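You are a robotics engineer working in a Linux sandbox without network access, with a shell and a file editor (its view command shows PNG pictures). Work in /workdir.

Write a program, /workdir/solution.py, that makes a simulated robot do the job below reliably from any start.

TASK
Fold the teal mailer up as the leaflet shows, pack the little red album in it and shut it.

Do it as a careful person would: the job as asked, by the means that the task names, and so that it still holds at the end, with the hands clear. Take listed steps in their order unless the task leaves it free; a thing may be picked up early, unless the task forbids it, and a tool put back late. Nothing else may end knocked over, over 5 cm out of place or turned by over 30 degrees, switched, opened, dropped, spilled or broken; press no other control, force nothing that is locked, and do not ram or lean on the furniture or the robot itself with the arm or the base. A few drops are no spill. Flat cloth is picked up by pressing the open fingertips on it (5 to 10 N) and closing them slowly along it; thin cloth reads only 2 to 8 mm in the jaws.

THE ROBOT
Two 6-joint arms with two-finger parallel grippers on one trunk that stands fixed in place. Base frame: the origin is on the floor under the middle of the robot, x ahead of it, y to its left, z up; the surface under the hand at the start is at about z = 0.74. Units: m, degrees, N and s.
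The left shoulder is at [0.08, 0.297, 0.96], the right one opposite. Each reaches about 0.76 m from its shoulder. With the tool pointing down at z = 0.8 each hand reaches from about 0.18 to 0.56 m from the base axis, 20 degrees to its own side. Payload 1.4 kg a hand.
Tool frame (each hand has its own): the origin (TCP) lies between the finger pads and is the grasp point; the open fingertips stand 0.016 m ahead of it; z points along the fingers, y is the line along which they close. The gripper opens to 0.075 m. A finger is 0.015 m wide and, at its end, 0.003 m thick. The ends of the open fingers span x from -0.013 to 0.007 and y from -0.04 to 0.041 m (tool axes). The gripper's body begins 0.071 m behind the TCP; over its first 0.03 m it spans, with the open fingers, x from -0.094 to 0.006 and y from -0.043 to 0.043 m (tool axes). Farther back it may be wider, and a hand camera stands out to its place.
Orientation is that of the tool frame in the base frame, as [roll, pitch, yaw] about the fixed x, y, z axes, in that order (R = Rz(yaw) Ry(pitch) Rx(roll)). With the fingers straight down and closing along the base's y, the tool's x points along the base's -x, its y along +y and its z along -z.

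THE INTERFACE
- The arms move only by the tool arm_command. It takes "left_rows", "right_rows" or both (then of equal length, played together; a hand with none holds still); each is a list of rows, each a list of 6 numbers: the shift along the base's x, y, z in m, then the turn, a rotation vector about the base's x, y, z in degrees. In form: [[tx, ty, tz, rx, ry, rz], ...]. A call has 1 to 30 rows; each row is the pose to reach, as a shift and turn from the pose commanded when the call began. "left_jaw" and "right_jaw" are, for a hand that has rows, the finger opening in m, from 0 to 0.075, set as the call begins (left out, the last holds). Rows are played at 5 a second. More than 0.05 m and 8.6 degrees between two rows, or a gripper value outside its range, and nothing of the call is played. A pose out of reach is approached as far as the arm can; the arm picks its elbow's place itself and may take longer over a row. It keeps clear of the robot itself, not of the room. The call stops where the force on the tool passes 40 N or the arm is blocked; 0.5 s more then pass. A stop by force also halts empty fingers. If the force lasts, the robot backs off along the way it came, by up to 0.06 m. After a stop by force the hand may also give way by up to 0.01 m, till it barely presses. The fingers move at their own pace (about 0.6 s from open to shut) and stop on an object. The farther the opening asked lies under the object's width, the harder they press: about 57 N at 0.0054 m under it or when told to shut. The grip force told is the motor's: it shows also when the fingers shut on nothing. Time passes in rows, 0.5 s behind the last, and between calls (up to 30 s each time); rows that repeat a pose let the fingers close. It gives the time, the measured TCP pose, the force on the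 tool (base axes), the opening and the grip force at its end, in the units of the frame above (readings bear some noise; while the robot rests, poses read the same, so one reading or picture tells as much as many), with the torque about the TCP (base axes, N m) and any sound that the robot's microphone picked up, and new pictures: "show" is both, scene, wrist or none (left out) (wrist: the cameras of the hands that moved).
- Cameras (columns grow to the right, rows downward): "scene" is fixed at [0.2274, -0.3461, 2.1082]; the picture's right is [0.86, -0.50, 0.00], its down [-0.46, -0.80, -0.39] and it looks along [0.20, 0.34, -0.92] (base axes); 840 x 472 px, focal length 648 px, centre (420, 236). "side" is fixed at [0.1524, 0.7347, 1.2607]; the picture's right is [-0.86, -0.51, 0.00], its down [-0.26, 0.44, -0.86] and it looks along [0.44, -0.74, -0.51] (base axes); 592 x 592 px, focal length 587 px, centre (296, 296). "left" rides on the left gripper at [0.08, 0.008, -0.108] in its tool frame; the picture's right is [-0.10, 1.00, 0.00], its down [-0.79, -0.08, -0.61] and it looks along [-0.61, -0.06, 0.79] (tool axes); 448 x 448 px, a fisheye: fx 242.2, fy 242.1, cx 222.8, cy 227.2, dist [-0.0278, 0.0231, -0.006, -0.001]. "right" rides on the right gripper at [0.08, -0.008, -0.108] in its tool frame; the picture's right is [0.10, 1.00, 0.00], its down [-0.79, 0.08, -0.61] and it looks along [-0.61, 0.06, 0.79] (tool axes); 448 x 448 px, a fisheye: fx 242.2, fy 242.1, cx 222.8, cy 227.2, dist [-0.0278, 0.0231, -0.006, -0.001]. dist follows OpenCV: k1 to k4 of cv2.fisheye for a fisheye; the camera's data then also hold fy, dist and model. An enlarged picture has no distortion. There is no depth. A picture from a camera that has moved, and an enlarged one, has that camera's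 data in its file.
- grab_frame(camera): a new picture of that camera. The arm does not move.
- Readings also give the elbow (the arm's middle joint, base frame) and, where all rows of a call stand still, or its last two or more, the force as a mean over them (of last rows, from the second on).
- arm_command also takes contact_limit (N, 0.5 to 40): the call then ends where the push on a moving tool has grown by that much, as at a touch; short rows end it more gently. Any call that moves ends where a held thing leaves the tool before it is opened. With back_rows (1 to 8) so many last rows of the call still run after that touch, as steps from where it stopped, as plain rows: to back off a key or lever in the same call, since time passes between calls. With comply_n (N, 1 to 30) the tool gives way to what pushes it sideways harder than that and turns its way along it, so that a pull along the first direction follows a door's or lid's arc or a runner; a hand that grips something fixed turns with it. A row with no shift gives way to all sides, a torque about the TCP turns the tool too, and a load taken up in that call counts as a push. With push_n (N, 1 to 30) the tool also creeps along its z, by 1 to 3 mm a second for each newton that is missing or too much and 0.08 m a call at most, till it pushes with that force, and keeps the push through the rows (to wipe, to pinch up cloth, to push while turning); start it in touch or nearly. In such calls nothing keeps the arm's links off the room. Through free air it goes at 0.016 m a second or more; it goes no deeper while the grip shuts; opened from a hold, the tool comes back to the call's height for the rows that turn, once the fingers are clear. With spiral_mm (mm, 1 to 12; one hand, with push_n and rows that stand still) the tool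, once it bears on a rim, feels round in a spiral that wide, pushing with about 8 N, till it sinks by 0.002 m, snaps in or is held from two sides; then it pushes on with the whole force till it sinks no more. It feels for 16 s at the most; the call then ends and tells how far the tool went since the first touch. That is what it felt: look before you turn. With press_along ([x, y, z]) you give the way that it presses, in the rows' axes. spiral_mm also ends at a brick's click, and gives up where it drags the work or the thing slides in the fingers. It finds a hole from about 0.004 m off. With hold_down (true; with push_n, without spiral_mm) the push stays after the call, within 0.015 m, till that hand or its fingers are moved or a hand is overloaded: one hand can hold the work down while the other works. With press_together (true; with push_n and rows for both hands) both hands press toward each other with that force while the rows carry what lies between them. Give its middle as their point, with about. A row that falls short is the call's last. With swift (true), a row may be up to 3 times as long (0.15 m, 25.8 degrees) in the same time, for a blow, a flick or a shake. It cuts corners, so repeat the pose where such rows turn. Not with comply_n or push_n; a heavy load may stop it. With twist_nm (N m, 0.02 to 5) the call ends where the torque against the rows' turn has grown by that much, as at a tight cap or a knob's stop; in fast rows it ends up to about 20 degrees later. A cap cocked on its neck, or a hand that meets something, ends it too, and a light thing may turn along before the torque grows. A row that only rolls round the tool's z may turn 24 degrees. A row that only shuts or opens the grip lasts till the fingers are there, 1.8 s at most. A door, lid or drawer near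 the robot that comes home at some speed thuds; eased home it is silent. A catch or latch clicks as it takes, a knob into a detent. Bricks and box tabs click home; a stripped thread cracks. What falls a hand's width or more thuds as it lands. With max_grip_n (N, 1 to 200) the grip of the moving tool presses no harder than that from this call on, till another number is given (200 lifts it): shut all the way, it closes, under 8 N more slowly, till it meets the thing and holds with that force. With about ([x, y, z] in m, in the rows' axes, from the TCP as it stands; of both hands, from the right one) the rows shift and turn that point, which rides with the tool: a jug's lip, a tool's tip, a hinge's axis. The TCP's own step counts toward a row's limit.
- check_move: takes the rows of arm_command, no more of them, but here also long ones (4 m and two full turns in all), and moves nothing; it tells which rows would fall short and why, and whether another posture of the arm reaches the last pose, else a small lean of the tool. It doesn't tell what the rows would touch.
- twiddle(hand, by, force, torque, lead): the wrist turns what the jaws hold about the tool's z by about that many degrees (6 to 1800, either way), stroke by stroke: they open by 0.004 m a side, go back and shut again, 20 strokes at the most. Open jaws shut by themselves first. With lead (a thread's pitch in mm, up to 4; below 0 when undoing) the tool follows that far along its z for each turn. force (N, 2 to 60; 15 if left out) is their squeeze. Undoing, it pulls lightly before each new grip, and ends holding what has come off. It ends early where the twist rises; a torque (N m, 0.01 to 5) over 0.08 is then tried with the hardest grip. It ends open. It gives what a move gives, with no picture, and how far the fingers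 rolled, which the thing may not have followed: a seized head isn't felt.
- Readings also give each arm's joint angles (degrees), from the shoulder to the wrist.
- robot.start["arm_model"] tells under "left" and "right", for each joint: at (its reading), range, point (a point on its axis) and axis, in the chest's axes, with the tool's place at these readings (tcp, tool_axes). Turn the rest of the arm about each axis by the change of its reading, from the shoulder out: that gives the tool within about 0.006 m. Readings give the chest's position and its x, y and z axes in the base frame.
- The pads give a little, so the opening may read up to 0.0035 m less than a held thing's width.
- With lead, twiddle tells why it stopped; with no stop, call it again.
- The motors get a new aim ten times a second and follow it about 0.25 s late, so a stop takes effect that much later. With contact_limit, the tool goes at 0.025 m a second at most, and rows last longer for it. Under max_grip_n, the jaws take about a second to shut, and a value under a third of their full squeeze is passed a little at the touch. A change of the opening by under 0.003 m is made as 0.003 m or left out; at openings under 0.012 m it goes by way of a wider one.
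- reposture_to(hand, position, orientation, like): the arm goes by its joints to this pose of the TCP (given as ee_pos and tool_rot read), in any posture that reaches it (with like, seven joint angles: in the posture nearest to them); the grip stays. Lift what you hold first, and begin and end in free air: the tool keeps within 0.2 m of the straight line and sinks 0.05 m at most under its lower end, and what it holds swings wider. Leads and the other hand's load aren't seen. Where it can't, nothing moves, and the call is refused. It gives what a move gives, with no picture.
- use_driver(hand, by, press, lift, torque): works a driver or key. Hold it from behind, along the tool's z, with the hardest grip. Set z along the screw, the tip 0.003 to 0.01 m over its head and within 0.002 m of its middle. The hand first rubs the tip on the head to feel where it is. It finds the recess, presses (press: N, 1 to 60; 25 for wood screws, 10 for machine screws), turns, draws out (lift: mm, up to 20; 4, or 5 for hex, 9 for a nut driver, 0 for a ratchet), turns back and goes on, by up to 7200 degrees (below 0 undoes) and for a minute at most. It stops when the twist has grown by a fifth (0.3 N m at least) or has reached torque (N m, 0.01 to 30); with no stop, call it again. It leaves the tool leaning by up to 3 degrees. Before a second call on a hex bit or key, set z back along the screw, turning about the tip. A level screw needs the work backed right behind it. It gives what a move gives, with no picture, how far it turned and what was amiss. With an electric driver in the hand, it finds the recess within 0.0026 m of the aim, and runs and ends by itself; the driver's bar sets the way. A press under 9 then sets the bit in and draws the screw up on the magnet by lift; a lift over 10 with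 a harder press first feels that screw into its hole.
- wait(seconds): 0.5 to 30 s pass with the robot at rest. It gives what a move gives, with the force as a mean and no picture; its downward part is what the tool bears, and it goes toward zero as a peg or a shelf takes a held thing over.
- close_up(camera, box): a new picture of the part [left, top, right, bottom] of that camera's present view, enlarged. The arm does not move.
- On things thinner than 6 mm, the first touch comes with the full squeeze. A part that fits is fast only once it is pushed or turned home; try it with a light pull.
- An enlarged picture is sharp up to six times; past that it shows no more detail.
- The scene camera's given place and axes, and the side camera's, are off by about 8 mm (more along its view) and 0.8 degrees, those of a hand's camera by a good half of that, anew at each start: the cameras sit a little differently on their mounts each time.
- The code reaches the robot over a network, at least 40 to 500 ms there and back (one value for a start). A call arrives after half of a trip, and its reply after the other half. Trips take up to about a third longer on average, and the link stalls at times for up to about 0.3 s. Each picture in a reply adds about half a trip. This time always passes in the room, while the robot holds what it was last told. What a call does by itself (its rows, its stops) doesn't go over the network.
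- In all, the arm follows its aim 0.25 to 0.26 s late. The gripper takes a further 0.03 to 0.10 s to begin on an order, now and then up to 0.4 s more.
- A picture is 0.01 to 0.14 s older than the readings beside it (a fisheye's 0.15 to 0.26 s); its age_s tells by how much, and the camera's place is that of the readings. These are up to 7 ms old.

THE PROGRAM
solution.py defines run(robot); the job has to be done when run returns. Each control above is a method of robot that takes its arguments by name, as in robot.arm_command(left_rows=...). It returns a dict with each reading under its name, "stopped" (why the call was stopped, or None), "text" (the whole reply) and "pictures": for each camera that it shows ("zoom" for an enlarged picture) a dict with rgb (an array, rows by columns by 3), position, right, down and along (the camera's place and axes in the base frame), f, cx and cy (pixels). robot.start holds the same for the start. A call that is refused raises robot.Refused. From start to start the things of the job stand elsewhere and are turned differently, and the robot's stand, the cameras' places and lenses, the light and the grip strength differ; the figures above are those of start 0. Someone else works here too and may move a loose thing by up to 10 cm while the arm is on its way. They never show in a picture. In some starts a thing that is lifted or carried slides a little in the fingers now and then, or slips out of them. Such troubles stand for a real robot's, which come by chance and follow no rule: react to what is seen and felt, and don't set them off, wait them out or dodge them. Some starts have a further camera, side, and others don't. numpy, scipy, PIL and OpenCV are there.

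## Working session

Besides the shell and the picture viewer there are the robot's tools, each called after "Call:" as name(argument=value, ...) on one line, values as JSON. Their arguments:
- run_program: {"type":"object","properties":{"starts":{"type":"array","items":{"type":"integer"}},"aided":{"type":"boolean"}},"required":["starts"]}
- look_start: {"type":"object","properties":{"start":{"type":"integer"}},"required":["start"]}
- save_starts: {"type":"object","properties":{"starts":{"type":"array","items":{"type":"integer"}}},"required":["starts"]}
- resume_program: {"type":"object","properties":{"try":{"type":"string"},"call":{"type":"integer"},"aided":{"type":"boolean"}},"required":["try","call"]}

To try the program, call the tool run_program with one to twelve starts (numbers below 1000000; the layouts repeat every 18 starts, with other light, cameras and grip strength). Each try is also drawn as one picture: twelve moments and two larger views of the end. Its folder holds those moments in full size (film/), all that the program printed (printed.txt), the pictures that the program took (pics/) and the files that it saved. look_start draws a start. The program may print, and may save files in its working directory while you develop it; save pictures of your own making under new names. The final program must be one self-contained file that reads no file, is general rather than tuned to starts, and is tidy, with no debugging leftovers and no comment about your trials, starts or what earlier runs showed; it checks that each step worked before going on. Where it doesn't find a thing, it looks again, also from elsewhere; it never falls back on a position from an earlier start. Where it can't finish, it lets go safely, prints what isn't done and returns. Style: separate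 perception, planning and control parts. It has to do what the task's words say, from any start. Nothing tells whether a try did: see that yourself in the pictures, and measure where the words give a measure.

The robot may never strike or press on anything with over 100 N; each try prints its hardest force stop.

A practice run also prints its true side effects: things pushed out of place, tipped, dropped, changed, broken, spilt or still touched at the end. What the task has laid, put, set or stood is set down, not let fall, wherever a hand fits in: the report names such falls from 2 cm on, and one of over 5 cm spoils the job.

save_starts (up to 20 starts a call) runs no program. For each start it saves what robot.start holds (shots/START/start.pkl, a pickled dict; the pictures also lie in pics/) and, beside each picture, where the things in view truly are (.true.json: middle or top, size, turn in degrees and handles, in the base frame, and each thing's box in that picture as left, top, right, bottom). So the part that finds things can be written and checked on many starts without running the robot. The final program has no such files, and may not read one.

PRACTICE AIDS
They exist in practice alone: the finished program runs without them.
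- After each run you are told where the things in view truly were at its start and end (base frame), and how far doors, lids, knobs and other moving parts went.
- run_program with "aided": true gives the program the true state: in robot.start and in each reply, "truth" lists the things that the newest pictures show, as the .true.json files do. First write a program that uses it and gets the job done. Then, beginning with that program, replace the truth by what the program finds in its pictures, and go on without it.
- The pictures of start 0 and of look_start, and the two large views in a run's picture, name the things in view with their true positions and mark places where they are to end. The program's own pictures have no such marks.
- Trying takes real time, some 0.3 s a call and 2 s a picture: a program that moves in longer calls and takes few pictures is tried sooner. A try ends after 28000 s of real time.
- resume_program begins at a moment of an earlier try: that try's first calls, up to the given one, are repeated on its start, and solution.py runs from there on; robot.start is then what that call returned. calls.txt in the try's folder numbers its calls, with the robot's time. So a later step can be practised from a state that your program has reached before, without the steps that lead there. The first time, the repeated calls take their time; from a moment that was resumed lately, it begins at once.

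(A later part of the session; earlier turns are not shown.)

```bash
cd /workdir; wc -l src/*.py; cat src/i_shut.py
```

```text
   76 src/a_math.py
  146 src/b_mailer.py
  113 src/c_arm.py
  313 src/d_see.py
  147 src/e_plan.py
  172 src/f_control.py
  194 src/g_job.py
  302 src/h_fold.py
  244 src/i_shut.py
 1707 total
from h_fold import *

ALBUM_PICKING = vec(500, -130, TABLE + ALBUM_SIZE[2])
WING_GRIPS = {hand: Pinch(f"{hand} wing", SIDE[hand] * 110, 192.3, -90 - 42 * SIDE[hand], SIDE[hand]) for hand in HANDS}
TUCK_GRIP = Pinch("tuck", 50, 256.7, -112, 1)
LID_CREASE = vec(0, 59, 54.8)


def set_mailer_aside(bench):
    bench.carry(bench.toward(placed(bench.box, 385, 90, -89)), pressing(2))
    bench.release("left", 30, 65)
    bench.look(x=8, y=8, yaw=4)
    bench.rest("left")


def album_grasp(album, box, height):
    """Jaws across the album's width, with the wrist on the side where it has more room."""
    def pose(heading, z):
        R = tool(12, heading + 180, heading)
        return Pose(vec(*album.centre[:2], TABLE + z) - R @ TIP, R)

    def room(heading):
        low = pose(heading, 7)
        return min(freedom("right", low, 75), cKDTree(box.cloud()).query(hand_points(low, 75))[0].min())

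    return pose(max((album.yaw + 90, album.yaw - 90), key=room), height)


def pick_album(bench):
    hands, hand = bench.hands, "right"
    bench.find_album([hand])
    for _ in range(4):
        slide_album(bench, ALBUM_PICKING)
        bench.travel(hand, album_grasp(bench.album, bench.box, 70), jaw=75, settle=True)
        album = bench.find_album([hand])
        above = album_grasp(album, bench.box, 35)
        if norm(above.p - hands[hand].aim.p) < 40 and norm(turn_of(above.R @ hands[hand].aim.R.T)) < 15:
            hands.go(hand, above)
            hands.settle(hand)
            hands.go(hand, album_grasp(album, bench.box, 7), step=10)
            hands.grip({hand: 0}, max_grip_n=30)
            say('album', hand)
            require(abs(hands[hand].opening - ALBUM_SIZE[0]) < 5, "the album was missed")
            return
    raise Setback("the album did not lie still")


def place_album(bench):
    """The hand leans back from the upright lid, so the album is set down by its front edge first."""
    hands, hand = bench.hands, "right"
    x, y, height = bench.fingertip(hand)

    def holding(x, y, up, force=ZERO):
        return at(bench.box.level(), (x, y, height + up), turn(12 * EX) @ tool(12, 180, 0), force=force)

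    hands.go(hand, [shifted(hands[hand].aim, 14 * EZ), holding(x, y, 18)], swing=8)
    bench.look(x=20, y=20, yaw=6)
    hands.go(hand, [holding(205, 55, 18), holding(165, 5, 74), holding(5, 5, 74), holding(5, 5, 22)], step=25, hold=0)
    hands.go(hand, [holding(5, 5, 8), holding(5, 5, 8, -3 * EZ)], step=8)
    say('down', hand)
    require(abs(hands[hand].opening - ALBUM_SIZE[0]) < 5, "the album slipped out of the fingers")
    hands.go(hand, holding(5, 5, 7), 66, hold=3, max_grip_n=200)
    hands.go(hand, [drawn_back(hands[hand].aim, 80), holding(40, -20, 120)])
    bench.album = None
    bench.look()
    album = find_album([bench.eyes.wrist(hand)], TABLE + CARD)
    note('   album in box', album and (bench.box.own(album.centre).round(), wrap(album.yaw - bench.box["yaw"] - 90, 180)))
    require(album is not None and (np.abs(bench.box.own(album.centre)[:2]) < (30, 22)).all(), "the album is not in the mailer")


def winged(box, angle, **angles):
    return box.but({"left wing": angle, "right wing": angle}, **angles)


def fold_wings(bench):
    """Take both wings, turn them in, and lower the lid until they stand between the side walls."""
    hands = bench.hands
    for hand in HANDS:
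        bench.travel(hand, drawn_back(WING_GRIPS[hand].pose(bench.box), 70), jaw=50)
    bench.look(x=20, y=20, yaw=6)
    hands.move({hand: WING_GRIPS[hand].pose(bench.box) for hand in HANDS}, step=15)
    hands.settle(*HANDS)
    bench.close_on(WING_GRIPS)
    bench.look()
    grips()
    bench.carry(bench.toward(winged(placed(bench.box, 450, 0, -90, back=89, lid=0), 0)), step=12)
    box = bench.look(x=8, y=8, yaw=4).level()
    grips()
    bench.carry([winged(box, wing, lid=lid) for wing, lid in ((20, 0), (40, 3), (60, 7), (80, 11), (96, 15))], swing=7)
    peek('twisted')
    bench.carry([winged(box, 96, lid=lid) for lid in (23, 31, 38)], swing=4)
    peek('swung')
    bench.carry([winged(bench.box, 92)])
    bench.look(lid=6, z=3, pitch=4)
    grips()


def lower_lid(bench):
    """Change over to the tuck flap, and bend the lid down so that it stays half shut."""
    hands = bench.hands
    bench.release("right", 36)
    bench.look(lid=6, z=3, pitch=4, roll=3, yaw=4)
    bench.travel("right", drawn_back(TUCK_GRIP.pose(bench.box), 45), jaw=50, settle=True)
    bench.look()
    hands.go("right", TUCK_GRIP.pose(bench.box), step=12)
    bench.close_on({"right": TUCK_GRIP})
    hands.go("right", TUCK_GRIP.pose(bench.box, -2.5 * EZ))
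    bench.release("left", 36, 55)
    bench.travel("left", at(bench.box.level(), (-170, 30, 110), tool(42, -5, -165)))
    box = bench.look(x=8, y=8, yaw=4, lid=6, pitch=4).level()
    grips()
    bench.carry([box.but(lid=lid, tuck=tuck) for lid, tuck in ((46, -3), (58, -15), (70, -15), (83, -15))], pressing(2.5), step=12, hold=15)
    peek('lid down')
    bench.carry([box.but(lid=62, tuck=-10)] + [placed(box, 450 - 45 * t, 5 * t, -90 + 32 * t, lid=52, tuck=-5) for t in (0.1, 0.4, 0.7, 1)], pressing(1))
    bench.release("right", 40, 50)
    bench.box = bench.box.but(lid=47, tuck=0)
    bench.look(x=10, y=10, yaw=6, lid=8, tuck=6)


def along(angle):
    """Direction of the lid, or of the tuck flap, turned forward from upright by the angle."""
    return vec(0, -sin(angle), cos(angle))


def tuck_point(lid, tuck, distance):
    return LID_CREASE + 114.4 * along(lid) + distance * along(lid + tuck)


def backstop(box, y=65, z=47, force=0):
    """The left fingertips behind the back wall."""
    return at(box, (0, y, z), tool(48, -15, -160), force=(0, -force, -0.35 * force))


def push_against_backstop(bench, poses, jaws=(), share=0.7, **options):
    box = bench.box.level()
    stops = [backstop(box, force=share * max(0, pose.force @ box.axes[:, 1])) for pose in poses]
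    with suppress(Slip):
        bench.hands.move({"right": poses, "left": stops}, jaws, step=8, **options)


def bend_tuck(bench):
    """Bend the tuck flap over the front wall, then buckle it under the lid, with the fingers' sloping edges."""
    hands, edge = bench.hands, vec(-23, 0, -4)

    def wedge(lid, tuck, slope, along_lid=0, across=0, up=0):
        point = tuck_point(lid, tuck, 46.3)
        force = along_lid * unit(LID_CREASE - point) + across * along(lid + tuck + 90)
        return at(bench.box.level(), point + up * along(90 - slope), tool(37 - slope, 90, -90), edge, force)

    lid = bench.box["lid"]
    bench.travel("left", backstop(bench.box.level(), 85), jaw=0)
    bench.travel("right", wedge(lid, 0, 45, up=25), jaw=20)
    hands.settle(*HANDS)
    lid = bench.look()["lid"]
    hands.go("left", backstop(bench.box.level()), step=10)
    hands["right"].contact = edge
    for leg in (((lid, 0, 45), (lid + 5, 0, 45, 3, 1), (70, 0, 45, 4, 2), (88, 0, 48, 5, 3)), ((87, 15, 48, 6, 5), (87, 35, 42, 6, 6)),
                ((80, 30, 40, 7, 1), (70, 33, 38, 9)), ((60, 45, 36, 10),), ((57, 75, 28, 10),)):
        push_against_backstop(bench, [wedge(*stage) for stage in leg])
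        say('wedge', 'right', edge); say('stop', 'left'); peek('wedge')
    push_against_backstop(bench, [wedge(57, 70, 28, 4), wedge(57, 50, 28), wedge(57, 50, 28, up=25)])
    hands["right"].contact = TIP
    bench.box = bench.box.but(lid=65, tuck=50)
    bench.look(x=8, y=8, yaw=6, lid=10, tuck=15)


def overfold_tuck(bench):
    """Push the tuck flap's edge round with a finger pad, then squeeze the fold between the jaws."""
    hands, box = bench.hands, bench.box.level()

    def on_edge(lid, tuck, lean, opening, push=0, off=0):
        point = tuck_point(lid, tuck, 46.3)
        return at(box, point - off * EY, turn(lean * EX) @ tool(0, 0, 0), pad(opening) - 9 * EZ, push * unit(LID_CREASE - point))

    bench.travel("right", shifted(on_edge(box["lid"], box["tuck"], 15, 75, off=12), 25 * EZ), jaw=75, settle=True)
    box = bench.look().level()
    hands.go("left", backstop(box), step=10)
    lid, tuck = box["lid"], box["tuck"]
    hands.go("right", on_edge(lid, tuck, 15, 75, off=10), step=10)
    hands.settle("right")
    for stage in ((lid, tuck, 15, 75, 1.5), (57, 72, 18, 75, 3.5), (55, 100, 24, 75, 4.3), (55, 118, 26, 60, 3.5), (55, 130, 30, 46, 1), (55, 146, 38, 31, 0),
                  (55, 128, 30, 48, 0.5), (55, 100, 24, 66, 1), (55, 82, 20, 75, 0)):
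        pose, opening = on_edge(*stage), stage[3]
        push_against_backstop(bench, [pose], {"right": opening})
        note('   want', np.round(stage[:2])); say('astride', 'right', pad(opening)); say('stop', 'left'); peek('astride')
    hands.go("right", [on_edge(55, 80, 20, 75, off=8), shifted(on_edge(55, 80, 20, 75, off=8), 30 * EZ)], step=12)
    bench.box = box.but(lid=55, tuck=83)
    bench.look(x=8, y=8, yaw=6, lid=8, tuck=12)


def enter_tuck(bench):
    """With one fingertip on the tuck flap and one on the lid, guide the flap in behind the front wall."""
    hands, box, lean = bench.hands, bench.box.level(), 26

    def on_flap(lid, tuck, opening, push=0, down=0, off=0, reach=33):
        inward = along(lid + tuck + 90)
        point = tuck_point(lid, tuck, reach) - (off + CARD / 2) * inward
        return at(box, point, turn(lean * EX) @ tool(0, 0, 0), pad(opening), push * inward + down * along(lid + 90))

    def on_both(lid, tuck, opening, *forces):
        return on_flap(lid, tuck, opening, *forces, reach=opening * sin(lean + 90 - lid) / sin(tuck) - 2)

    lid, tuck = box["lid"], box["tuck"]
    hands.go("right", on_flap(lid, tuck, 56, off=14), 56, step=12)
    hands.settle("right")
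    box = bench.look().level()
    hands.go("left", backstop(box), step=10)
    push_against_backstop(bench, [on_flap(lid, tuck, 46)], {"right": 46})
    push_against_backstop(bench, [on_flap(55, 95, 46, 2.3), on_flap(55, 112, 46, 3.2)])
    say('flap', 'right', pad(46)); say('stop', 'left'); peek('astride')
    correction = ZERO
    for lid, tuck in ((58, 115), (63, 115), (68, 114), (72, 112), (75, 110), (75, 110)):
        pose = on_both(lid, tuck, 38, 2.2, 1.8)
        push_against_backstop(bench, [shifted(pose, correction)], {"right": 38})
        error = (hands["right"].pose.p - pose.p) @ box.axes - (bench.fingertip("left")[1] - 64) * EY
        correction = np.clip(correction - 0.7 * box.axes @ error, -20, 20)
        note('   want', lid, tuck, error.round()); say('astride', 'right', pad(38)); say('stop', 'left'); peek('astride')
    back = bench.fingertip("right", pad(-38))
    push_against_backstop(bench, [at(box, back, turn(12 * EX) @ tool(0, 0, 0), pad(-58))], {"right": 58})
    say('open', 'right', pad(58)); peek('open')
    hands.go("right", shifted(hands["right"].aim, 30 * EZ), step=12)
    bench.box = box.but(lid=72, tuck=97)
    bench.look(x=8, y=8, yaw=6, lid=6, tuck=12)


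def press_lid(bench):
    hands, box = bench.hands, bench.box.level()

    def on_lid(lid, push=0, off=0):
        inward = along(lid + 90)
        return at(box, LID_CREASE + 95 * along(lid) - (off + CARD / 2) * inward, turn(10 * EX) @ tool(0, 0, 0), force=push * inward)

    hands.go("left", backstop(box, 95, 70), step=15, hold=0)
    hands.go("right", on_lid(box["lid"], off=20), 0)
    hands.go("right", [on_lid(box["lid"]), on_lid(80, 3), on_lid(90, 5), on_lid(90, 9)], step=8, hold=10)
    say('press', 'right'); peek('press')
    bench.lift_off("right", 60)
    bench.box = box.but(lid=90, tuck=90)
    hands.wait(20)
    bench.look(x=8, y=8, yaw=4, lid=6)


SHUTTING = [set_mailer_aside, pick_album, place_album, fold_wings, lower_lid, bend_tuck, overfold_tuck, enter_tuck, press_lid]
STEPS = FOLDING + SHUTTING
```

```bash
cd /workdir; cat src/g_job.py; cat dev/harness.py
```

```text
from f_control import *

WORK_PLACE = flat_mailer(380, 70, -80)
ALBUM_PARKING = vec(600, -185, TABLE + ALBUM_SIZE[2])


class Bench:
    """What is known of the things on the table, and the moves that all steps share."""

    def __init__(self, robot):
        self.hands = Hands(robot)
        self.eyes = Eyes(robot, self.hands)
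        self.box, self.album = None, None
        self.grips, self.locked = {}, set()

    def things(self):
        points = [np.full((1, 3), 1e4)]
        if self.box is not None:
            points.append(self.box.cloud())
        if self.album is not None:
            corners = album_corners(self.album)
            points += [np.linspace(a, b, 8) for a in corners[:4] for b in corners[:4]]
        return np.vstack(points)

    def travel(self, hand, goal, jaw=None, settle=False):
        """Through free air, round the things and the other hand."""
        arm, other = self.hands[hand], self.hands[OTHER[hand]]
        obstacle = np.vstack([hand_points(other.pose, other.opening), wrist_points(other.hand, other.pose)])
        way, _ = plan_way(hand, arm.aim, goal, max(arm.jaw, jaw or 0), self.things(), obstacle)
        self.hands.go(hand, way, jaw, step=35, swing=8)
        if settle:
            self.hands.settle(hand)

    def rest(self, *hands):
        for hand in hands:
            if norm(self.hands[hand].aim.p - rest_pose(hand).p) > 20:
                self.travel(hand, rest_pose(hand))

    def find_flat(self, hands=()):
        """Search the whole table for the flat mailer, with the hands' cameras too if the fixed ones don't show it."""
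        views = [self.eyes.enlarged(camera, vec((150, -250, TABLE), (150, 450, TABLE), (750, 450, TABLE), (750, -250, TABLE)))
                 for camera in self.eyes.fixed] + [self.eyes.wrist(hand) for hand in hands]
        box, share = find_flat_mailer(views)
        if share < 0.55 and not hands:
            for hand in HANDS:
                self.travel(hand, reach_out(hand, vec(330, -150 * SIDE[hand], TABLE + 230), 5))
            return self.find_flat(HANDS)
        require(share > 0.5, "the flat mailer was not found")
        self.box = fit_edges(views, box, dict(x=30, y=30, yaw=10), (8, 0.8), (20, 12, 8, 5, 3)).box

    def look(self, hands=HANDS, **spread):
        """Update the mailer's state; spread names what is less certain than usual."""
        usual = dict(x=5, y=5, z=0.7, yaw=2, pitch=0.7, roll=0.7, **{name: 2.5 for name in HINGES if name not in self.locked})
        spread = {**usual, **{name.replace("_", " "): sigma for name, sigma in spread.items()}}
        views = self.eyes.views(self.box.cloud(), hands)
        fit = fit_mailer(views, self.box, spread)
        require(fit.agreeing > 40, "the mailer was not seen")
        self.box = fit.box
        self.grips = {hand: grip.as_held(self.box, self.hands[hand].pose) for hand, grip in self.grips.items()}
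        return self.box

    def fingertip(self, hand, tip=TIP):
        """Where it is, in the mailer's frame."""
        pose = self.hands[hand].pose
        return self.box.own(pose.p + pose.R @ tip)

    def close_on(self, grips, thickness=(1.2, 4.0), **options):
        self.hands.grip(dict.fromkeys(grips, 0), **options)
        for hand, grip in grips.items():
            require(thickness[0] < self.hands[hand].opening < thickness[1], f"the {hand} hand missed the {grip.panel} panel")
            self.grips[hand] = grip

    def release(self, hand, opening, distance=60):
        self.grips.pop(hand, None)
        self.hands.go(hand, self.hands[hand].aim._replace(force=ZERO), opening, hold=4)
        self.hands.go(hand, drawn_back(self.hands[hand].aim, distance), step=15, hold=0)

    def carry(self, states, forces=lambda hand, state: ZERO, step=14, **options):
        """Take the mailer through the states with the hands that hold it."""
        self.hands.move({hand: [grip.pose(state, forces(hand, state)) for state in states] for hand, grip in self.grips.items()},
                        step=step, **options)
        self.box = states[-1]
        for hand in self.grips:
            require(self.hands[hand].opening > 1.2, f"the card slipped out of the {hand} hand")

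    def toward(self, goal, count=None):
        count = count or int(max(abs(goal[name] - self.box[name]) for name in goal if name not in "xyz") / 12) + 1
        return [self.box.toward(goal, share) for share in np.arange(1, count + 1) / count]

    def hold_down(self, hand, point, R, force):
        self.travel(hand, at(self.box, point + 40 * EZ, R), jaw=0)
        self.hands.go(hand, [at(self.box, point, R), at(self.box, point, R, force=-force * EZ)], step=12)

    def lift_off(self, hand, height=45):
        pose = self.hands[hand].aim._replace(force=ZERO)
        self.hands.go(hand, [pose, shifted(pose, height * EZ)], step=15, hold=0)

    def find_album(self, hands=()):
        place = vec((300, -350, TABLE), (300, 100, TABLE), (850, 100, TABLE), (850, -350, TABLE))
        if self.album is not None:
            place = self.album.centre + 110 * np.array([EX, EY, -EX, -EY])
        album = find_album([self.eyes.enlarged("scene", place)] + [self.eyes.wrist(hand) for hand in hands])
        for point in (vec(480, -200, TABLE + 200), vec(480, -50, TABLE + 200), vec(380, -150, TABLE + 200)):
            if album is None:
                self.travel("right", reach_out("right", point, 20))
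                album = find_album([self.eyes.snap("scene"), self.eyes.wrist("right")])
        require(album is not None, "the album was not found")
        self.album = album
        return album


def calibrate(bench):
    """Learn the errors of arms and cameras by looking at the flat mailer from many sides."""
    hands, eyes = bench.hands, bench.eyes
    bench.rest(*HANDS)
    bench.find_flat()
    box, random, sightings = bench.box, np.random.default_rng(1), {hand: [] for hand in HANDS}
    eyes.align("scene", box)
    for hand in HANDS:
        arm, poses = hands[hand], survey_poses(hand, box, random)
        waiting = [next(poses) for _ in range(13)]
        while waiting:
            nearest = min(range(len(waiting)), key=lambda i: norm(joints(hand, waiting[i]) - joints(hand, arm.aim)))
            bench.travel(hand, waiting.pop(nearest), jaw=75)
            view = eyes.snap(hand)
            nominal = view.position, view.axes
            view.position, view.axes = arm.errors.true_camera(*nominal, arm.reading, arm.travel)
            if found := sight_camera(view, box):
                sightings[hand].append(Sighting(arm.reading, arm.travel, nominal, *found))
        require(len(sightings[hand]) >= 8, f"the {hand} hand's camera did not see the mailer")
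        bench.rest(hand)
    after = fit_edges([eyes.enlarged("scene", box.cloud())], box, dict(x=30, y=30, yaw=10))
    require(after.agreeing > 100 and norm(after.box.origin - box.origin) < 3, "the mailer was moved")
    errors, bench.box, misfit = solve_arm_errors(sightings, box)
    require(misfit < 1.5, "the pictures of the mailer disagree")
    for hand in HANDS:
        hands[hand].errors = errors[hand]
        hands[hand].aim = hands[hand].pose
    for camera in list(eyes.fixed):
        if not eyes.align(camera, bench.box) and camera != "scene":
            del eyes.fixed[camera]


def slide_album(bench, goal):
    """Put the closed fingertips on the album and draw it along the table."""
    hands, hand = bench.hands, "right"
    for _ in range(4):
        top = bench.album.centre + EZ * ALBUM_SIZE[2] / 2
        if norm(top - goal) < 25:
            return
        inward = unit((SHOULDER[hand] - top) * [1, 1, 0]) * (12 if norm(top - SHOULDER[hand]) > 650 else 0)
        lean = least_lean(hand, [top + inward + 40 * EZ, top + inward, goal])
        bench.travel(hand, reach_out(hand, top + inward + 40 * EZ, lean), jaw=75, settle=True)
        if norm(bench.find_album([hand]).centre + EZ * ALBUM_SIZE[2] / 2 - top) > 20:
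            continue
        start, end, press = top + inward, goal + inward, -6 * EZ
        hands.grip({hand: 0})
        hands.go(hand, [reach_out(hand, start, lean), reach_out(hand, start, lean, press)], step=10)
        way = [reach_out(hand, point, lean, press + 2.5 * unit(end - start)) for point in np.linspace(start, end, 6)[1:]]
        hands.go(hand, way + [reach_out(hand, end, lean), reach_out(hand, end + 60 * EZ, lean)], step=12)
        hands.grip({hand: 75})
        bench.album = bench.album._replace(centre=goal - EZ * ALBUM_SIZE[2] / 2)
        bench.find_album([hand])
    raise Setback("the album could not be slid")


def lay_out(bench):
    """Make room, and draw the flat mailer to where both hands can work on it."""
    hands = bench.hands
    for _ in range(4):
        bench.rest(*HANDS)
        bench.find_flat()
        box = bench.look((), z=0.01, pitch=0.01, roll=0.01).level()
        spots, states = drag_plan(box, WORK_PLACE)
        swept = np.vstack([state.cloud() for state in states + [flat_mailer(350, 30, -55), flat_mailer(360, 50, -100)]])
        album = bench.find_album()
        if album.centre[0] < 560 or cKDTree(swept).query(album.centre)[0] < 70:
            slide_album(bench, ALBUM_PARKING)
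        if norm(box.origin - WORK_PLACE.origin) < 20 and abs(box["yaw"] - WORK_PLACE["yaw"]) < 6:
            return

        def touch(hand, state, up=0, force=ZERO):
            return reach_out(hand, state.origin + state.axes @ spots[hand][0] + up * EZ, spots[hand][1], force)

        for hand in HANDS:
            bench.travel(hand, touch(hand, box, 35), jaw=0)
        if norm(bench.look(x=20, y=20, yaw=6).origin - box.origin) > 8:
            continue
        hands.move({hand: [touch(hand, box), touch(hand, box, force=-8 * EZ)] for hand in HANDS}, step=12)
        hands.move({hand: [touch(hand, b, force=5.5 * unit((touch(hand, b).p - touch(hand, a).p) * [1, 1, 0]) - 8 * EZ)
                           for a, b in zip(states, states[1:])] for hand in HANDS}, step=10)
        bench.box = WORK_PLACE
        hands.move({hand: [touch(hand, WORK_PLACE, force=-4 * EZ), touch(hand, WORK_PLACE, 60)] for hand in HANDS}, step=12)
    raise Setback("the mailer could not be drawn to the work place")
"""dev wrapper: notes, truth comparison, overlays, state save/resume"""
import sys,pickle,time,os,traceback,copy; sys.path.insert(0,'/workdir/src')
import g_job,f_control,e_plan,d_see,h_fold,i_shut
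from i_shut import *
np.set_printoptions(precision=1,suppress=True,linewidth=200)
LOG=open('notes.txt','a')
def note(*a): print(*a,file=LOG,flush=True)
ab=lambda k:''.join(w[0] for w in k.split())
TRUE={'front wall':'front','back wall':'back','lid':'lid','tuck flap':'tuck'}
for s in ('left','right'): TRUE.update({f'{s} front ear':f'{s} front ear',f'{s} back ear':f'{s} back ear',f'{s} lid wing':f'{s} wing',f'{s} outer wall':f'{s} outer',f'{s} wall top':f'{s} top',f'{s} inner wall':f'{s} inner'})
class Proxy:
    def __init__(s,robot,side=True):
        s.robot=robot; s.n=0; s.truth={}; s.Refused=robot.Refused; s.start=dict(robot.start); s.last=robot.start; s.take(robot.start)
        if not side: s.start['pictures']={k:v for k,v in s.start['pictures'].items() if k!='side'}
    def take(s,r):
        if 'left_ee_pos' in r: s.last=r
        for t in r.get('truth') or []: s.truth[t['name'].replace('teal mailer ','')]=dict(t,n=s.n)
    def __getattr__(s,name):
        def call(**k):
            s.n+=1; r=getattr(s.robot,name)(**k); s.take(r)
            extra=[l[:150] for l in r['text'].split('\n') if l and not any(l.startswith(x) for x in ('time','left_','right_','chest','left joints allow','right joints allow','stops so far'))] if name=='arm_command' else []
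            if extra: note('   !',s.n,extra)
            return r
        return call
G={}
def draw(view,m,size=400):
    im=np.ascontiguousarray(view.data['rgb'][...,::-1]).copy(); st=m.stacked(); P=rim_points(st); px=view.project(P); vis=unhidden(st,rim_points(st,out=1.0),view.position)
    for p,v in zip(px,vis):
        if v and np.abs(p).max()<5000: cv2.circle(im,(int(p[0]*8),int(p[1]*8)),7,(255,0,255),-1,cv2.LINE_AA,3)
    H,W=im.shape[:2]
    if W>H: c=int(np.clip(np.median(px[:,0]),H//2,W-H//2)); im=im[:,c-H//2:c+H//2]
    return cv2.resize(im,(size,size),interpolation=cv2.INTER_AREA)
def compare(box,since):
    R=G['robot']; T=R.truth; out=[]; m=T.get('teal mailer')
    if m and m['n']>=since:
        off=G.get('off',np.zeros(3)); p=turn(EZ*off[2])@(np.array([*m['centre'][:2],0])*1000-G.get('c0',ZERO))+G.get('c0',ZERO)+[*off[:2],0]
        out.append(f"dxy={(box.origin-p)[:2].round().astype(int)} dyaw={box['yaw']-m['yaw']-off[2]:.0f} tilt={m['tilt']}")
    for k,v in T.items():
        if k in TRUE and v['n']>=since and (abs(v['now'])>4 or abs(box[TRUE[k]])>4) and not (TRUE[k] in G['bench'].locked and abs(v['now']-90)<3):
            e=box[TRUE[k]]-v['now']; out.append(f"{ab(TRUE[k])}={v['now']:.0f}"+(f"({e:+.0f})" if abs(e)>=2.5 else ''))
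    return ' '.join(out)
def fit_logged(views,box,spread):
    R=G['robot']; t=time.time(); fit=d_see.fit_mailer(views,box,spread); m=fit.box
    note(f"  [{R.n}] look {m.origin[:2].round().astype(int)} {m['yaw']:.0f} z{m['z']-TABLE:.0f} p{m['pitch']:.0f} r{m['roll']:.0f} n{fit.agreeing} |",compare(m,R.n-len(views)+1) if R.truth else ' '.join(f"{ab(k)}={m[k]:.0f}" for k in HINGES if abs(m[k])>4 and k not in G['bench'].locked))
    cv2.imwrite(f'look_{R.n:04d}.jpg',np.hstack([draw(v,m) for v in views]))
    pickle.dump(([({k:(cv2.imencode('.png',x)[1] if k=='rgb' else x) for k,x in v.data.items()},v.position,v.axes) for v in views],dict(box),spread,dict(m),{k:v for k,v in R.truth.items() if v['n']>R.n-len(views)},G.get('off'),G.get('c0')),open(f'look_{R.n:04d}.pkl','wb'))
    return fit
def say(tag,hand,tip=TIP):
    b=G['bench']; a=b.hands[hand]; p=a.pose; r=G['robot'].last
    note(f"  [{G['robot'].n}] {tag} {hand[0]} {b.box.own(p.p+p.R@tip).round().astype(int)} e={((p.p-a.aim.p)@b.box.axes).round().astype(int)} F={(np.array(r[hand+'_contact_force'])@b.box.axes).round().astype(int)} w={a.opening:.1f}")
def way_logged(hand,*a,**k):
    t=time.time(); way,cost=e_plan.plan_way(hand,*a,**k)
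    if cost>3: note(f'    [{G["robot"].n}] travel {hand} cost {cost:.1f}')
    return way,cost
def album_logged(views,*a,**k):
    A=d_see.find_album(views,*a,**k); t=G['robot'].truth.get('little red album')
    note(f'  [{G["robot"].n}] album',A and (A.centre.round(),round(A.yaw)),(A.centre[:2]-np.array(t['centre'][:2])*1000-G.get('off',ZERO)[:2],round(wrap(A.yaw-t['yaw'],180))) if A and t else ''); return A
def solve_logged(S,box):
    out=d_see.solve_arm_errors(S,box); pickle.dump((S,dict(box)),open('sightings.pkl','wb')); t=G['robot'].truth.get('teal mailer')
    if t: G['c0']=np.array([*t['centre'][:2],0])*1000; G['off']=np.r_[out[1].origin[:2]-G['c0'][:2],out[1]['yaw']-t['yaw']]
    note('  calib',[len(v) for v in S.values()],f'misfit {out[2]:.2f}','off',G.get('off')); return out
g_job.fit_mailer=fit_logged; g_job.plan_way=way_logged; g_job.find_album=album_logged; g_job.solve_arm_errors=solve_logged; g_job.say=say; g_job.note=note
def save(name):
    b=G['bench']; R=G['robot']
    st=dict(n=R.n,arms=b.hands.arms,offsets=b.eyes.offsets,fixed={k:v.data for k,v in b.eyes.fixed.items()},bench={k:v for k,v in vars(b).items() if k not in('hands','eyes')},G={k:G[k] for k in('off','c0') if k in G})
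    pickle.dump(st,open(f'state_{R.n}.pkl','wb')); note(f'=== {name} done at call {R.n}')
def peek(tag):
    b=G['bench']; R=G['robot']; n=R.n; b.eyes.enlarged('scene',b.box.cloud()); T=R.truth; m=T.get('teal mailer')
    note(f'  [{R.n}] peek {tag}:',f"tilt={m['tilt']}" if m and m['tilt']>1 else '',*[f"{ab(TRUE[k])}={v['now']:.0f}" for k,v in T.items() if k in TRUE and v['n']>n and abs(v['now'])>4 and not (TRUE[k] in b.locked and abs(v['now']-90)<3)])
def grips(): note('   grips',*[f'{h[0]}:{g.x:.0f},{g.y:.0f},{g.heading:.0f}' for h,g in G['bench'].grips.items()])
for M in (g_job,h_fold,i_shut): M.mark=save; M.say=say; M.note=note; M.peek=peek; M.grips=grips
def begin(robot,resume=None,side=True):
    R=G['robot']=Proxy(robot,side)
    if resume:
        st=pickle.load(open(f'/workdir/runs/{resume[0]}/state_{resume[1]}.pkl','rb')); R.n=st['n']; G.update(st['G'])
        b=Bench.__new__(Bench); b.hands=Hands.__new__(Hands); b.hands.robot=R; b.hands.heard=''; b.hands.arms=st['arms']
        b.eyes=Eyes.__new__(Eyes); b.eyes.robot=R; b.eyes.hands=b.hands; b.eyes.offsets=st['offsets']; b.eyes.fixed={k:View(v) for k,v in st['fixed'].items() if side or k=='scene'}; vars(b).update(st['bench'])
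    else: b=Bench(R)
    G['bench']=b; return b
def steps(robot,names,resume=None,side=True):
    b=begin(robot,resume,side)
    for f in names:
        try: f(b)
        except Setback as e: note('SETBACK',f.__name__,e,'at call',G['robot'].n); return
        except Exception: note(traceback.format_exc()[-900:]); return
        save(f.__name__)
```

```bash
cd /workdir; cat src/h_fold.py
```

```text
from g_job import *

FRONT_GRIP = Pinch("front", 44, -94, 125, -1)
BACK_CREASE = vec(0, 59, CARD / 2)


def pressing(newtons):
    return lambda hand, state: -newtons * EZ


def placed(box, x, y, yaw, **angles):
    return box.level().but(x=x, y=y, yaw=yaw, **angles)


def raised(box, angle, **angles):
    """The base raised about its back crease."""
    return box.tipped(BACK_CREASE, pitch=-angle).but(**angles)


def flap_height(box):
    return box.spot("left inner", -204.5, 0)[2]


def pry_up_flap(bench, push):
    """Lift the end of the left flap by the friction of a finger pad, while the other hand holds the base down."""
    hands, opening = bench.hands, 40
    bench.travel("left", at(bench.box, (-216, 0, 30), tool(12, 0, -90), pad(opening)), jaw=opening, settle=True)
    bench.look(x=20, y=20, yaw=6)
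    bench.hold_down("right", vec(-30, 0, CARD), tool(40, 190, 280), 13)
    box = bench.look().level()

    def finger(x, z, inward=0, down=0):
        return at(box, (x, 0, z), tool(12, 0, -90), pad(opening), (inward, 0, -down))

    hands["left"].contact = pad(opening)
    hands.go("left", finger(-216, 15))
    hands.settle("left")
    hands.go("left", [finger(-214, 0), finger(-214, 0, 0, 9)], step=10)
    z = bench.fingertip("left", pad(opening))[2]
    hands.go("left", finger(-204, z, push, 9), step=4)
    hands.go("left", [finger(-204, z, push, 1), finger(-204, z + 4, push)], rows=11)
    x = bench.fingertip("left", pad(opening))[0]
    hands.go("left", [finger(x + 58 * (1 - cos(a)), z + 60 * sin(a), push * cos(a), push * sin(a)) for a in (15, 30, 45, 55, 65)],
             step=4, hold=6)
    hands.go("left", [finger(x + 33, z + 58), finger(x + 20, z + 66), finger(-235, 60)], step=10)
    hands["left"].contact = TIP
    bench.box = box.but({"left top": 15})


def pinch_flap(bench):
    """Get a finger under the left flap and take it by its faces."""
    hands = bench.hands
    for push in (6, 6, 7, 7, 8, 8):
        if flap_height(bench.box) < 14:
            pry_up_flap(bench, push)
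            hands.go("left", at(bench.box, (-230, 0, 40), tool(52, 0, -90), pad(40)), swing=8)
            bench.look(left_top=12)
            note('   flap', flap_height(bench.box))
    require(flap_height(bench.box) >= 14, "the side flap did not come up")
    box, R = bench.box.level(), tool(52, 0, -90)
    hands.go("left", [at(box, (x, 0, z), R, pad(40)) for x, z in ((-222, 25), (-214, 5), (-200, 5), (-178, 6))], step=10)
    hands.go("left", at(box, (-173, 0, 18), R, pad(3)), 0, rows=3, hold=4)
    require(hands["left"].opening > 1.2, "the side flap was missed")


def take_front_wall(bench):
    """Lift the blank by its left flap, so that the right hand can take the front wall in the air."""
    hands = bench.hands
    pinch_flap(bench)
    box = bench.box.level()
    bench.lift_off("right", 30)
    R = turn(40 * EX) @ tool(35, 180, 0)
    grasp = at(box, (35, -78, 72), R)
    hands.go("right", [at(box, (120, -60, 110), tool(40, 150, 0)), drawn_back(grasp, 50)], 70)
    hands.go("left", at(box, (-172, 0, 96), turn(-20 * EX) @ tool(55, 0, -90)), step=12)
    bench.box = box.but(z=TABLE + 45, pitch=-12, roll=8, lid=3, back=5)
    bench.look(x=10, y=10, z=15, yaw=5, pitch=8, roll=8, left_top=10, left_outer=10, back=8, lid=8, right_outer=8)
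    hands.go("right", grasp, step=12)
    bench.close_on({"right": FRONT_GRIP})
    bench.release("left", 40)
    bench.box = box.but(front=55)
    bench.carry([bench.box], pressing(2))
    bench.look(x=12, y=12, yaw=6, left_top=8, front=6)
    grips()


def crease_back_wall(bench):
    """Raise the base against the back wall that is held down, so that the lid stands off the table afterwards."""
    box = placed(bench.box, 360, 40, -85)
    bench.carry([box, raised(box, 25, front=28, back=25)])
    bench.look(x=8, y=8, z=5, yaw=4, pitch=6, back=6)
    flat = bench.box.tipped(BACK_CREASE, pitch=0, roll=0).level().but(back=0)
    R = flat.axes @ tool(30, -35, 175)
    bench.hold_down("left", bench.box.own(flat.origin + flat.axes @ vec(-75, 88, CARD)), bench.box.axes.T @ R, 13)
    bench.carry([raised(flat, angle, front=front, back=angle) for angle, front in ((50, 28), (70, 25), (78, 22))], hold=20)
    bench.carry([raised(flat, angle, front=front, back=angle) for angle, front in ((60, 25), (42, 28))], hold=0)
    bench.lift_off("left", 80)
    bench.carry([raised(flat, angle, front=front, back=35) for angle, front in ((20, 35), (0, 50))])
    bench.rest("left")
    bench.look(x=8, y=8, yaw=4, back=12, lid=4)
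    require(bench.box["back"] > 20, "the back wall's crease did not give")


def fold_front_wall(bench):
    bench.carry([bench.box.level().but(front=75), placed(bench.box, 360, 50, -100, front=90)], pressing(2))
    box = bench.look(x=8, y=8, yaw=4, front=5).level()
    bench.hold_down("left", vec(-65, 10, CARD), tool(35, 0, -90), 12)
    bench.carry([box.but(front=angle) for angle in (110, 128, 142)], pressing(2))
    bench.hands.wait(15)
    bench.carry([box.but(front=angle) for angle in (130, 105, 78)], hold=0)
    bench.lift_off("left", 80)
    bench.carry(bench.toward(placed(bench.box, 350, 30, -55, front=76)))
    bench.look(x=10, y=10, yaw=5, pitch=3, back=8, front=5)
    grips()


def fold_back_wall(bench):
    """Take the lid by its left wing and bend the back wall far over, raising the base to meet it."""
    hands, grip = bench.hands, Pinch("left wing", -103, 181, -35, -1)
    bench.travel("left", drawn_back(grip.pose(bench.box), 60), jaw=70)
    bench.look(back=4, lid=4)
    hands.go("left", grip.pose(bench.box), step=12)
    hands.settle("left")
    bench.close_on({"left": grip})
    bench.look(back=4, lid=4)
    grips()
    box = placed(bench.box, 350, 30, -80, front=76, back=90, lid=0).but({"left wing": 0})

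    def forces(hand, state):
        share = state["pitch"] / -43
        if hand == "right":
            return share * vec(0, 3.5, 3.3)
        return turn(state["back"] * EX) @ vec(0, -3, np.interp(state["back"], (40, 90, 158), (0, 1.2, 5.5)))

    over = [raised(box, 43 * t, front=76 - 38 * t, back=90 + 68 * t, lid=-4 * t) for t in (0.25, 0.5, 0.75, 1)]
    bench.carry(bench.toward(box) + over, forces)
    say('over','left'); say('over','right'); peek('back over')
    hands.wait(20)
    bench.carry([raised(box, 43 * t, front=80 - 42 * t, back=94 + 62 * t) for t in (0.75, 0.5, 0.25, 0)])
    bench.release("left", 70)
    bench.box = bench.box.but(back=85)
    bench.carry([placed(bench.box, 370, 30, -85, front=82)], pressing(5))
    bench.look(x=8, y=8, yaw=4, back=10, lid=6, front=5)
    require(bench.box["back"] > 65, "the back wall did not stay up")


def fold_ear(bench, hand, wall, end):
    """Push an ear round, well past square, with the closed fingertips."""
    hands, ear, k, s = bench.hands, f"{hand} {wall} ear", SIDE[hand], 1 if wall == "back" else -1
    box = bench.box

    def finger(angle, radius=38, up=0, push=0):
        round_by = 0.3 * np.clip(angle, 0, 140)
        R = hand_tool(hand, 50, 180 - round_by, 270 - round_by) if wall == "back" else hand_tool(hand, 50, 180, 0)
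        point = box.but({ear: angle}).spot(ear, k * (90 + radius), s * 84)
        return at(box, point + up * EZ, R, force=push * vec(-k * sin(angle), -s * cos(angle), 0))

    bench.travel(hand, finger(-25, 80, 30), jaw=0, settle=True)
    box = bench.look()
    hands.go(hand, [finger(-25, 72, 5), finger(-30, 47)], hold=0)
    hands.go(hand, [finger(angle, push=1.5 * angle / end) for angle in np.linspace(0, end, 8)], step=12)
    hands.wait(10)
    hands.go(hand, [finger(100), finger(65), finger(50, 60, 10), finger(40, 90, 40)], step=15)
    bench.box = box.but({ear: 75})
    bench.look(**{ear: 20, "back": 10})
    require(bench.box[ear] > 55, f"the {ear} did not stay in")


def fold_left_ears(bench):
    fold_ear(bench, "left", "front", 128)
    fold_ear(bench, "left", "back", 148)


def right_back_wall(bench, hand):
    """Push the sagging lid upright from behind its wing."""
    for attempt in range(3):
        if bench.box["back"] > 78:
            return
        box, k, R = bench.box, SIDE[hand], hand_tool(hand, 55, 180, 270)
        _, y, z = box.spot(f"{hand} wing", k * 108, 170)
        bench.travel(hand, at(box, (k * 165, y + 30, z - 10), R), jaw=0)
        bench.hands.go(hand, at(box, (k * 106, y + 30, z - 10), R), hold=0)
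        bench.hands.go(hand, at(box, (k * 106, 54 - 6 * attempt, 108), R, force=-EY), step=10, hold=10)
        peek('nudged')
        bench.hands.go(hand, [at(box, (k * x, 110, 105), R) for x in (106, 170)], step=12)
        bench.box = box.but(back=78)
        bench.look(back=12)


def over_side(hand, box, out, z, lean, opening=0, force=(0, 0), y=-12):
    """Jaws across a side wall; out and z place the end of the inner finger."""
    k, R = SIDE[hand], turn(20 * EX) @ hand_tool(hand, lean, 180, -90)
    return at(box, (k * out, y, z), R, pad(-np.sign(k * R[0, 1]) * opening), (k * force[0], 0, force[1]))


def side_creases(hand):
    return [f"{hand} {name}" for name in ("outer", "top", "inner", "front ear", "back ear")]


def raise_side_wall(bench, hand):
    """Tip the mailer so that the side flap leaves the table, get the fingers under it, and stand it up."""
    hands, k = bench.hands, SIDE[hand]
    outer, top, inner, *ears = side_creases(hand)
    box = bench.box.level()

    def raising(*angles):
        return [over_side(hand, box, 93 + 85 * cos(a), 1.5 + 85 * sin(a), 50) for a in angles]

    bench.travel(hand, over_side(hand, box, 232, 45, 50), jaw=0)
    bench.carry([box.tipped(vec(-k * 93, 0, 0), roll=-k * 9)])
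    hands.go(hand, [over_side(hand, box, 230, 10, 50), over_side(hand, box, 172, 14, 50)] + raising(20), step=12, hold=0)
    bench.carry([box.but(front=88)], pressing(4), hold=0)
    hands.go(hand, raising(35), step=12)
    bench.box = bench.box.but({outer: 23, top: box[top] + 12, inner: 6})
    box = bench.look(**{outer: 10, top: 10}).level()
    require(box[outer] > 12, "the finger did not get under the side flap")
    hands.go(hand, raising(55, 75, 88), step=12)
    bench.box = box.but({outer: 76, **dict.fromkeys(ears, 88)})
    bench.look(**{outer: 8, top: 8})


def roll_inner_wall(bench, hand):
    """Roll the inner wall down over the ears, squeeze it against them and draw it down until its tabs click."""
    hands, box = bench.hands, bench.box.level()

    def finger(*place, **more):
        return over_side(hand, box, *place, **more)

    hands.go(hand, finger(92, 82, 45, 30), 30, rows=2)
    hands.go(hand, finger(90, 84, 45, 52), 52, rows=2)
    hands.go(hand, [finger(64, 79, 42, 52, (-1, -1)), finger(52, 56, 25, 52, (-1, -2))], step=8)
    peek('over')
    hands.go(hand, finger(55, 38, 15, 45, (0, -2)), 45, step=8)
    peek('mid')
    hands.go(hand, [finger(55, 20, 0, 42, (0, -1)), finger(55, 15, -3, 42)], 42, step=8, hold=3)
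    say('down', hand); peek('down')
    hands.heard = ""
    hands.go(hand, finger(88, 17, -3), 0, rows=3, hold=6)
    say('squeeze', hand); peek('squeeze')
    for grip, push in ((15, 14), (22, 20), (30, 27)):
        if "click" not in hands.heard:
            hands.go(hand, finger(90, 16, -13, force=(0, -push)), 0, swing=4, hold=4, max_grip_n=grip)
            say('lever', hand); peek('lever')
    hands.go(hand, finger(90, 17, -6), hold=0)
    hands.go(hand, finger(90, 18, -3), 35, hold=3, max_grip_n=200)
    hands.go(hand, finger(90, 72, 0), hold=0)
    require("click" in hands.heard, f"the {hand} wall's tabs did not click home")
    bench.box = box.but(dict.fromkeys(side_creases(hand), 90), front=89, back=88)
    bench.locked.update(side_creases(hand))


def seat_side_wall(bench, hand):
    """Press the wall's top level with the width of the fingertips."""
    hands, k, R = bench.hands, SIDE[hand], turn(15 * EX) @ hand_tool(hand, 0, 180, 0)
    hands.go(hand, at(bench.box, (k * 87, -12, 75), R), 0, swing=8)
    hands.settle(hand)
    box = bench.look().level()
    hands.go(hand, [at(box, (k * 87, -12, 57), R, force=-push * EZ) for push in (0, 14)], step=8)
    say('seat', hand); peek('seat')
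    bench.lift_off(hand, 20)
    bench.look()


def raise_left_wall(bench):
    right_back_wall(bench, "left")
    raise_side_wall(bench, "left")


def roll_left_wall(bench):
    roll_inner_wall(bench, "left")
    seat_side_wall(bench, "left")


def hold_left_wall(bench):
    grip = Pinch("left outer", -135, -8, 45, -1, 4.85)
    bench.carry([placed(bench.box, 385, 30, -85)], pressing(2))
    bench.look()
    bench.hands.go("left", shifted(grip.pose(bench.box), 45 * EZ), 40)
    bench.hands.settle("left")
    bench.hands.go("left", grip.pose(bench.box), step=12)
    bench.close_on({"left": grip}, (6, 12))
    bench.release("right", 30, 65)
    bench.carry([bench.box.level()], pressing(8))
    bench.look()


def fold_right_ears(bench):
    fold_ear(bench, "right", "front", 122)
    fold_ear(bench, "right", "back", 135)


def raise_right_wall(bench):
    raise_side_wall(bench, "right")


def roll_right_wall(bench):
    roll_inner_wall(bench, "right")
    seat_side_wall(bench, "right")


FOLDING = [calibrate, lay_out, take_front_wall, crease_back_wall, fold_front_wall, fold_back_wall, fold_left_ears, raise_left_wall,
         roll_left_wall, hold_left_wall, fold_right_ears, raise_right_wall, roll_right_wall]
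```

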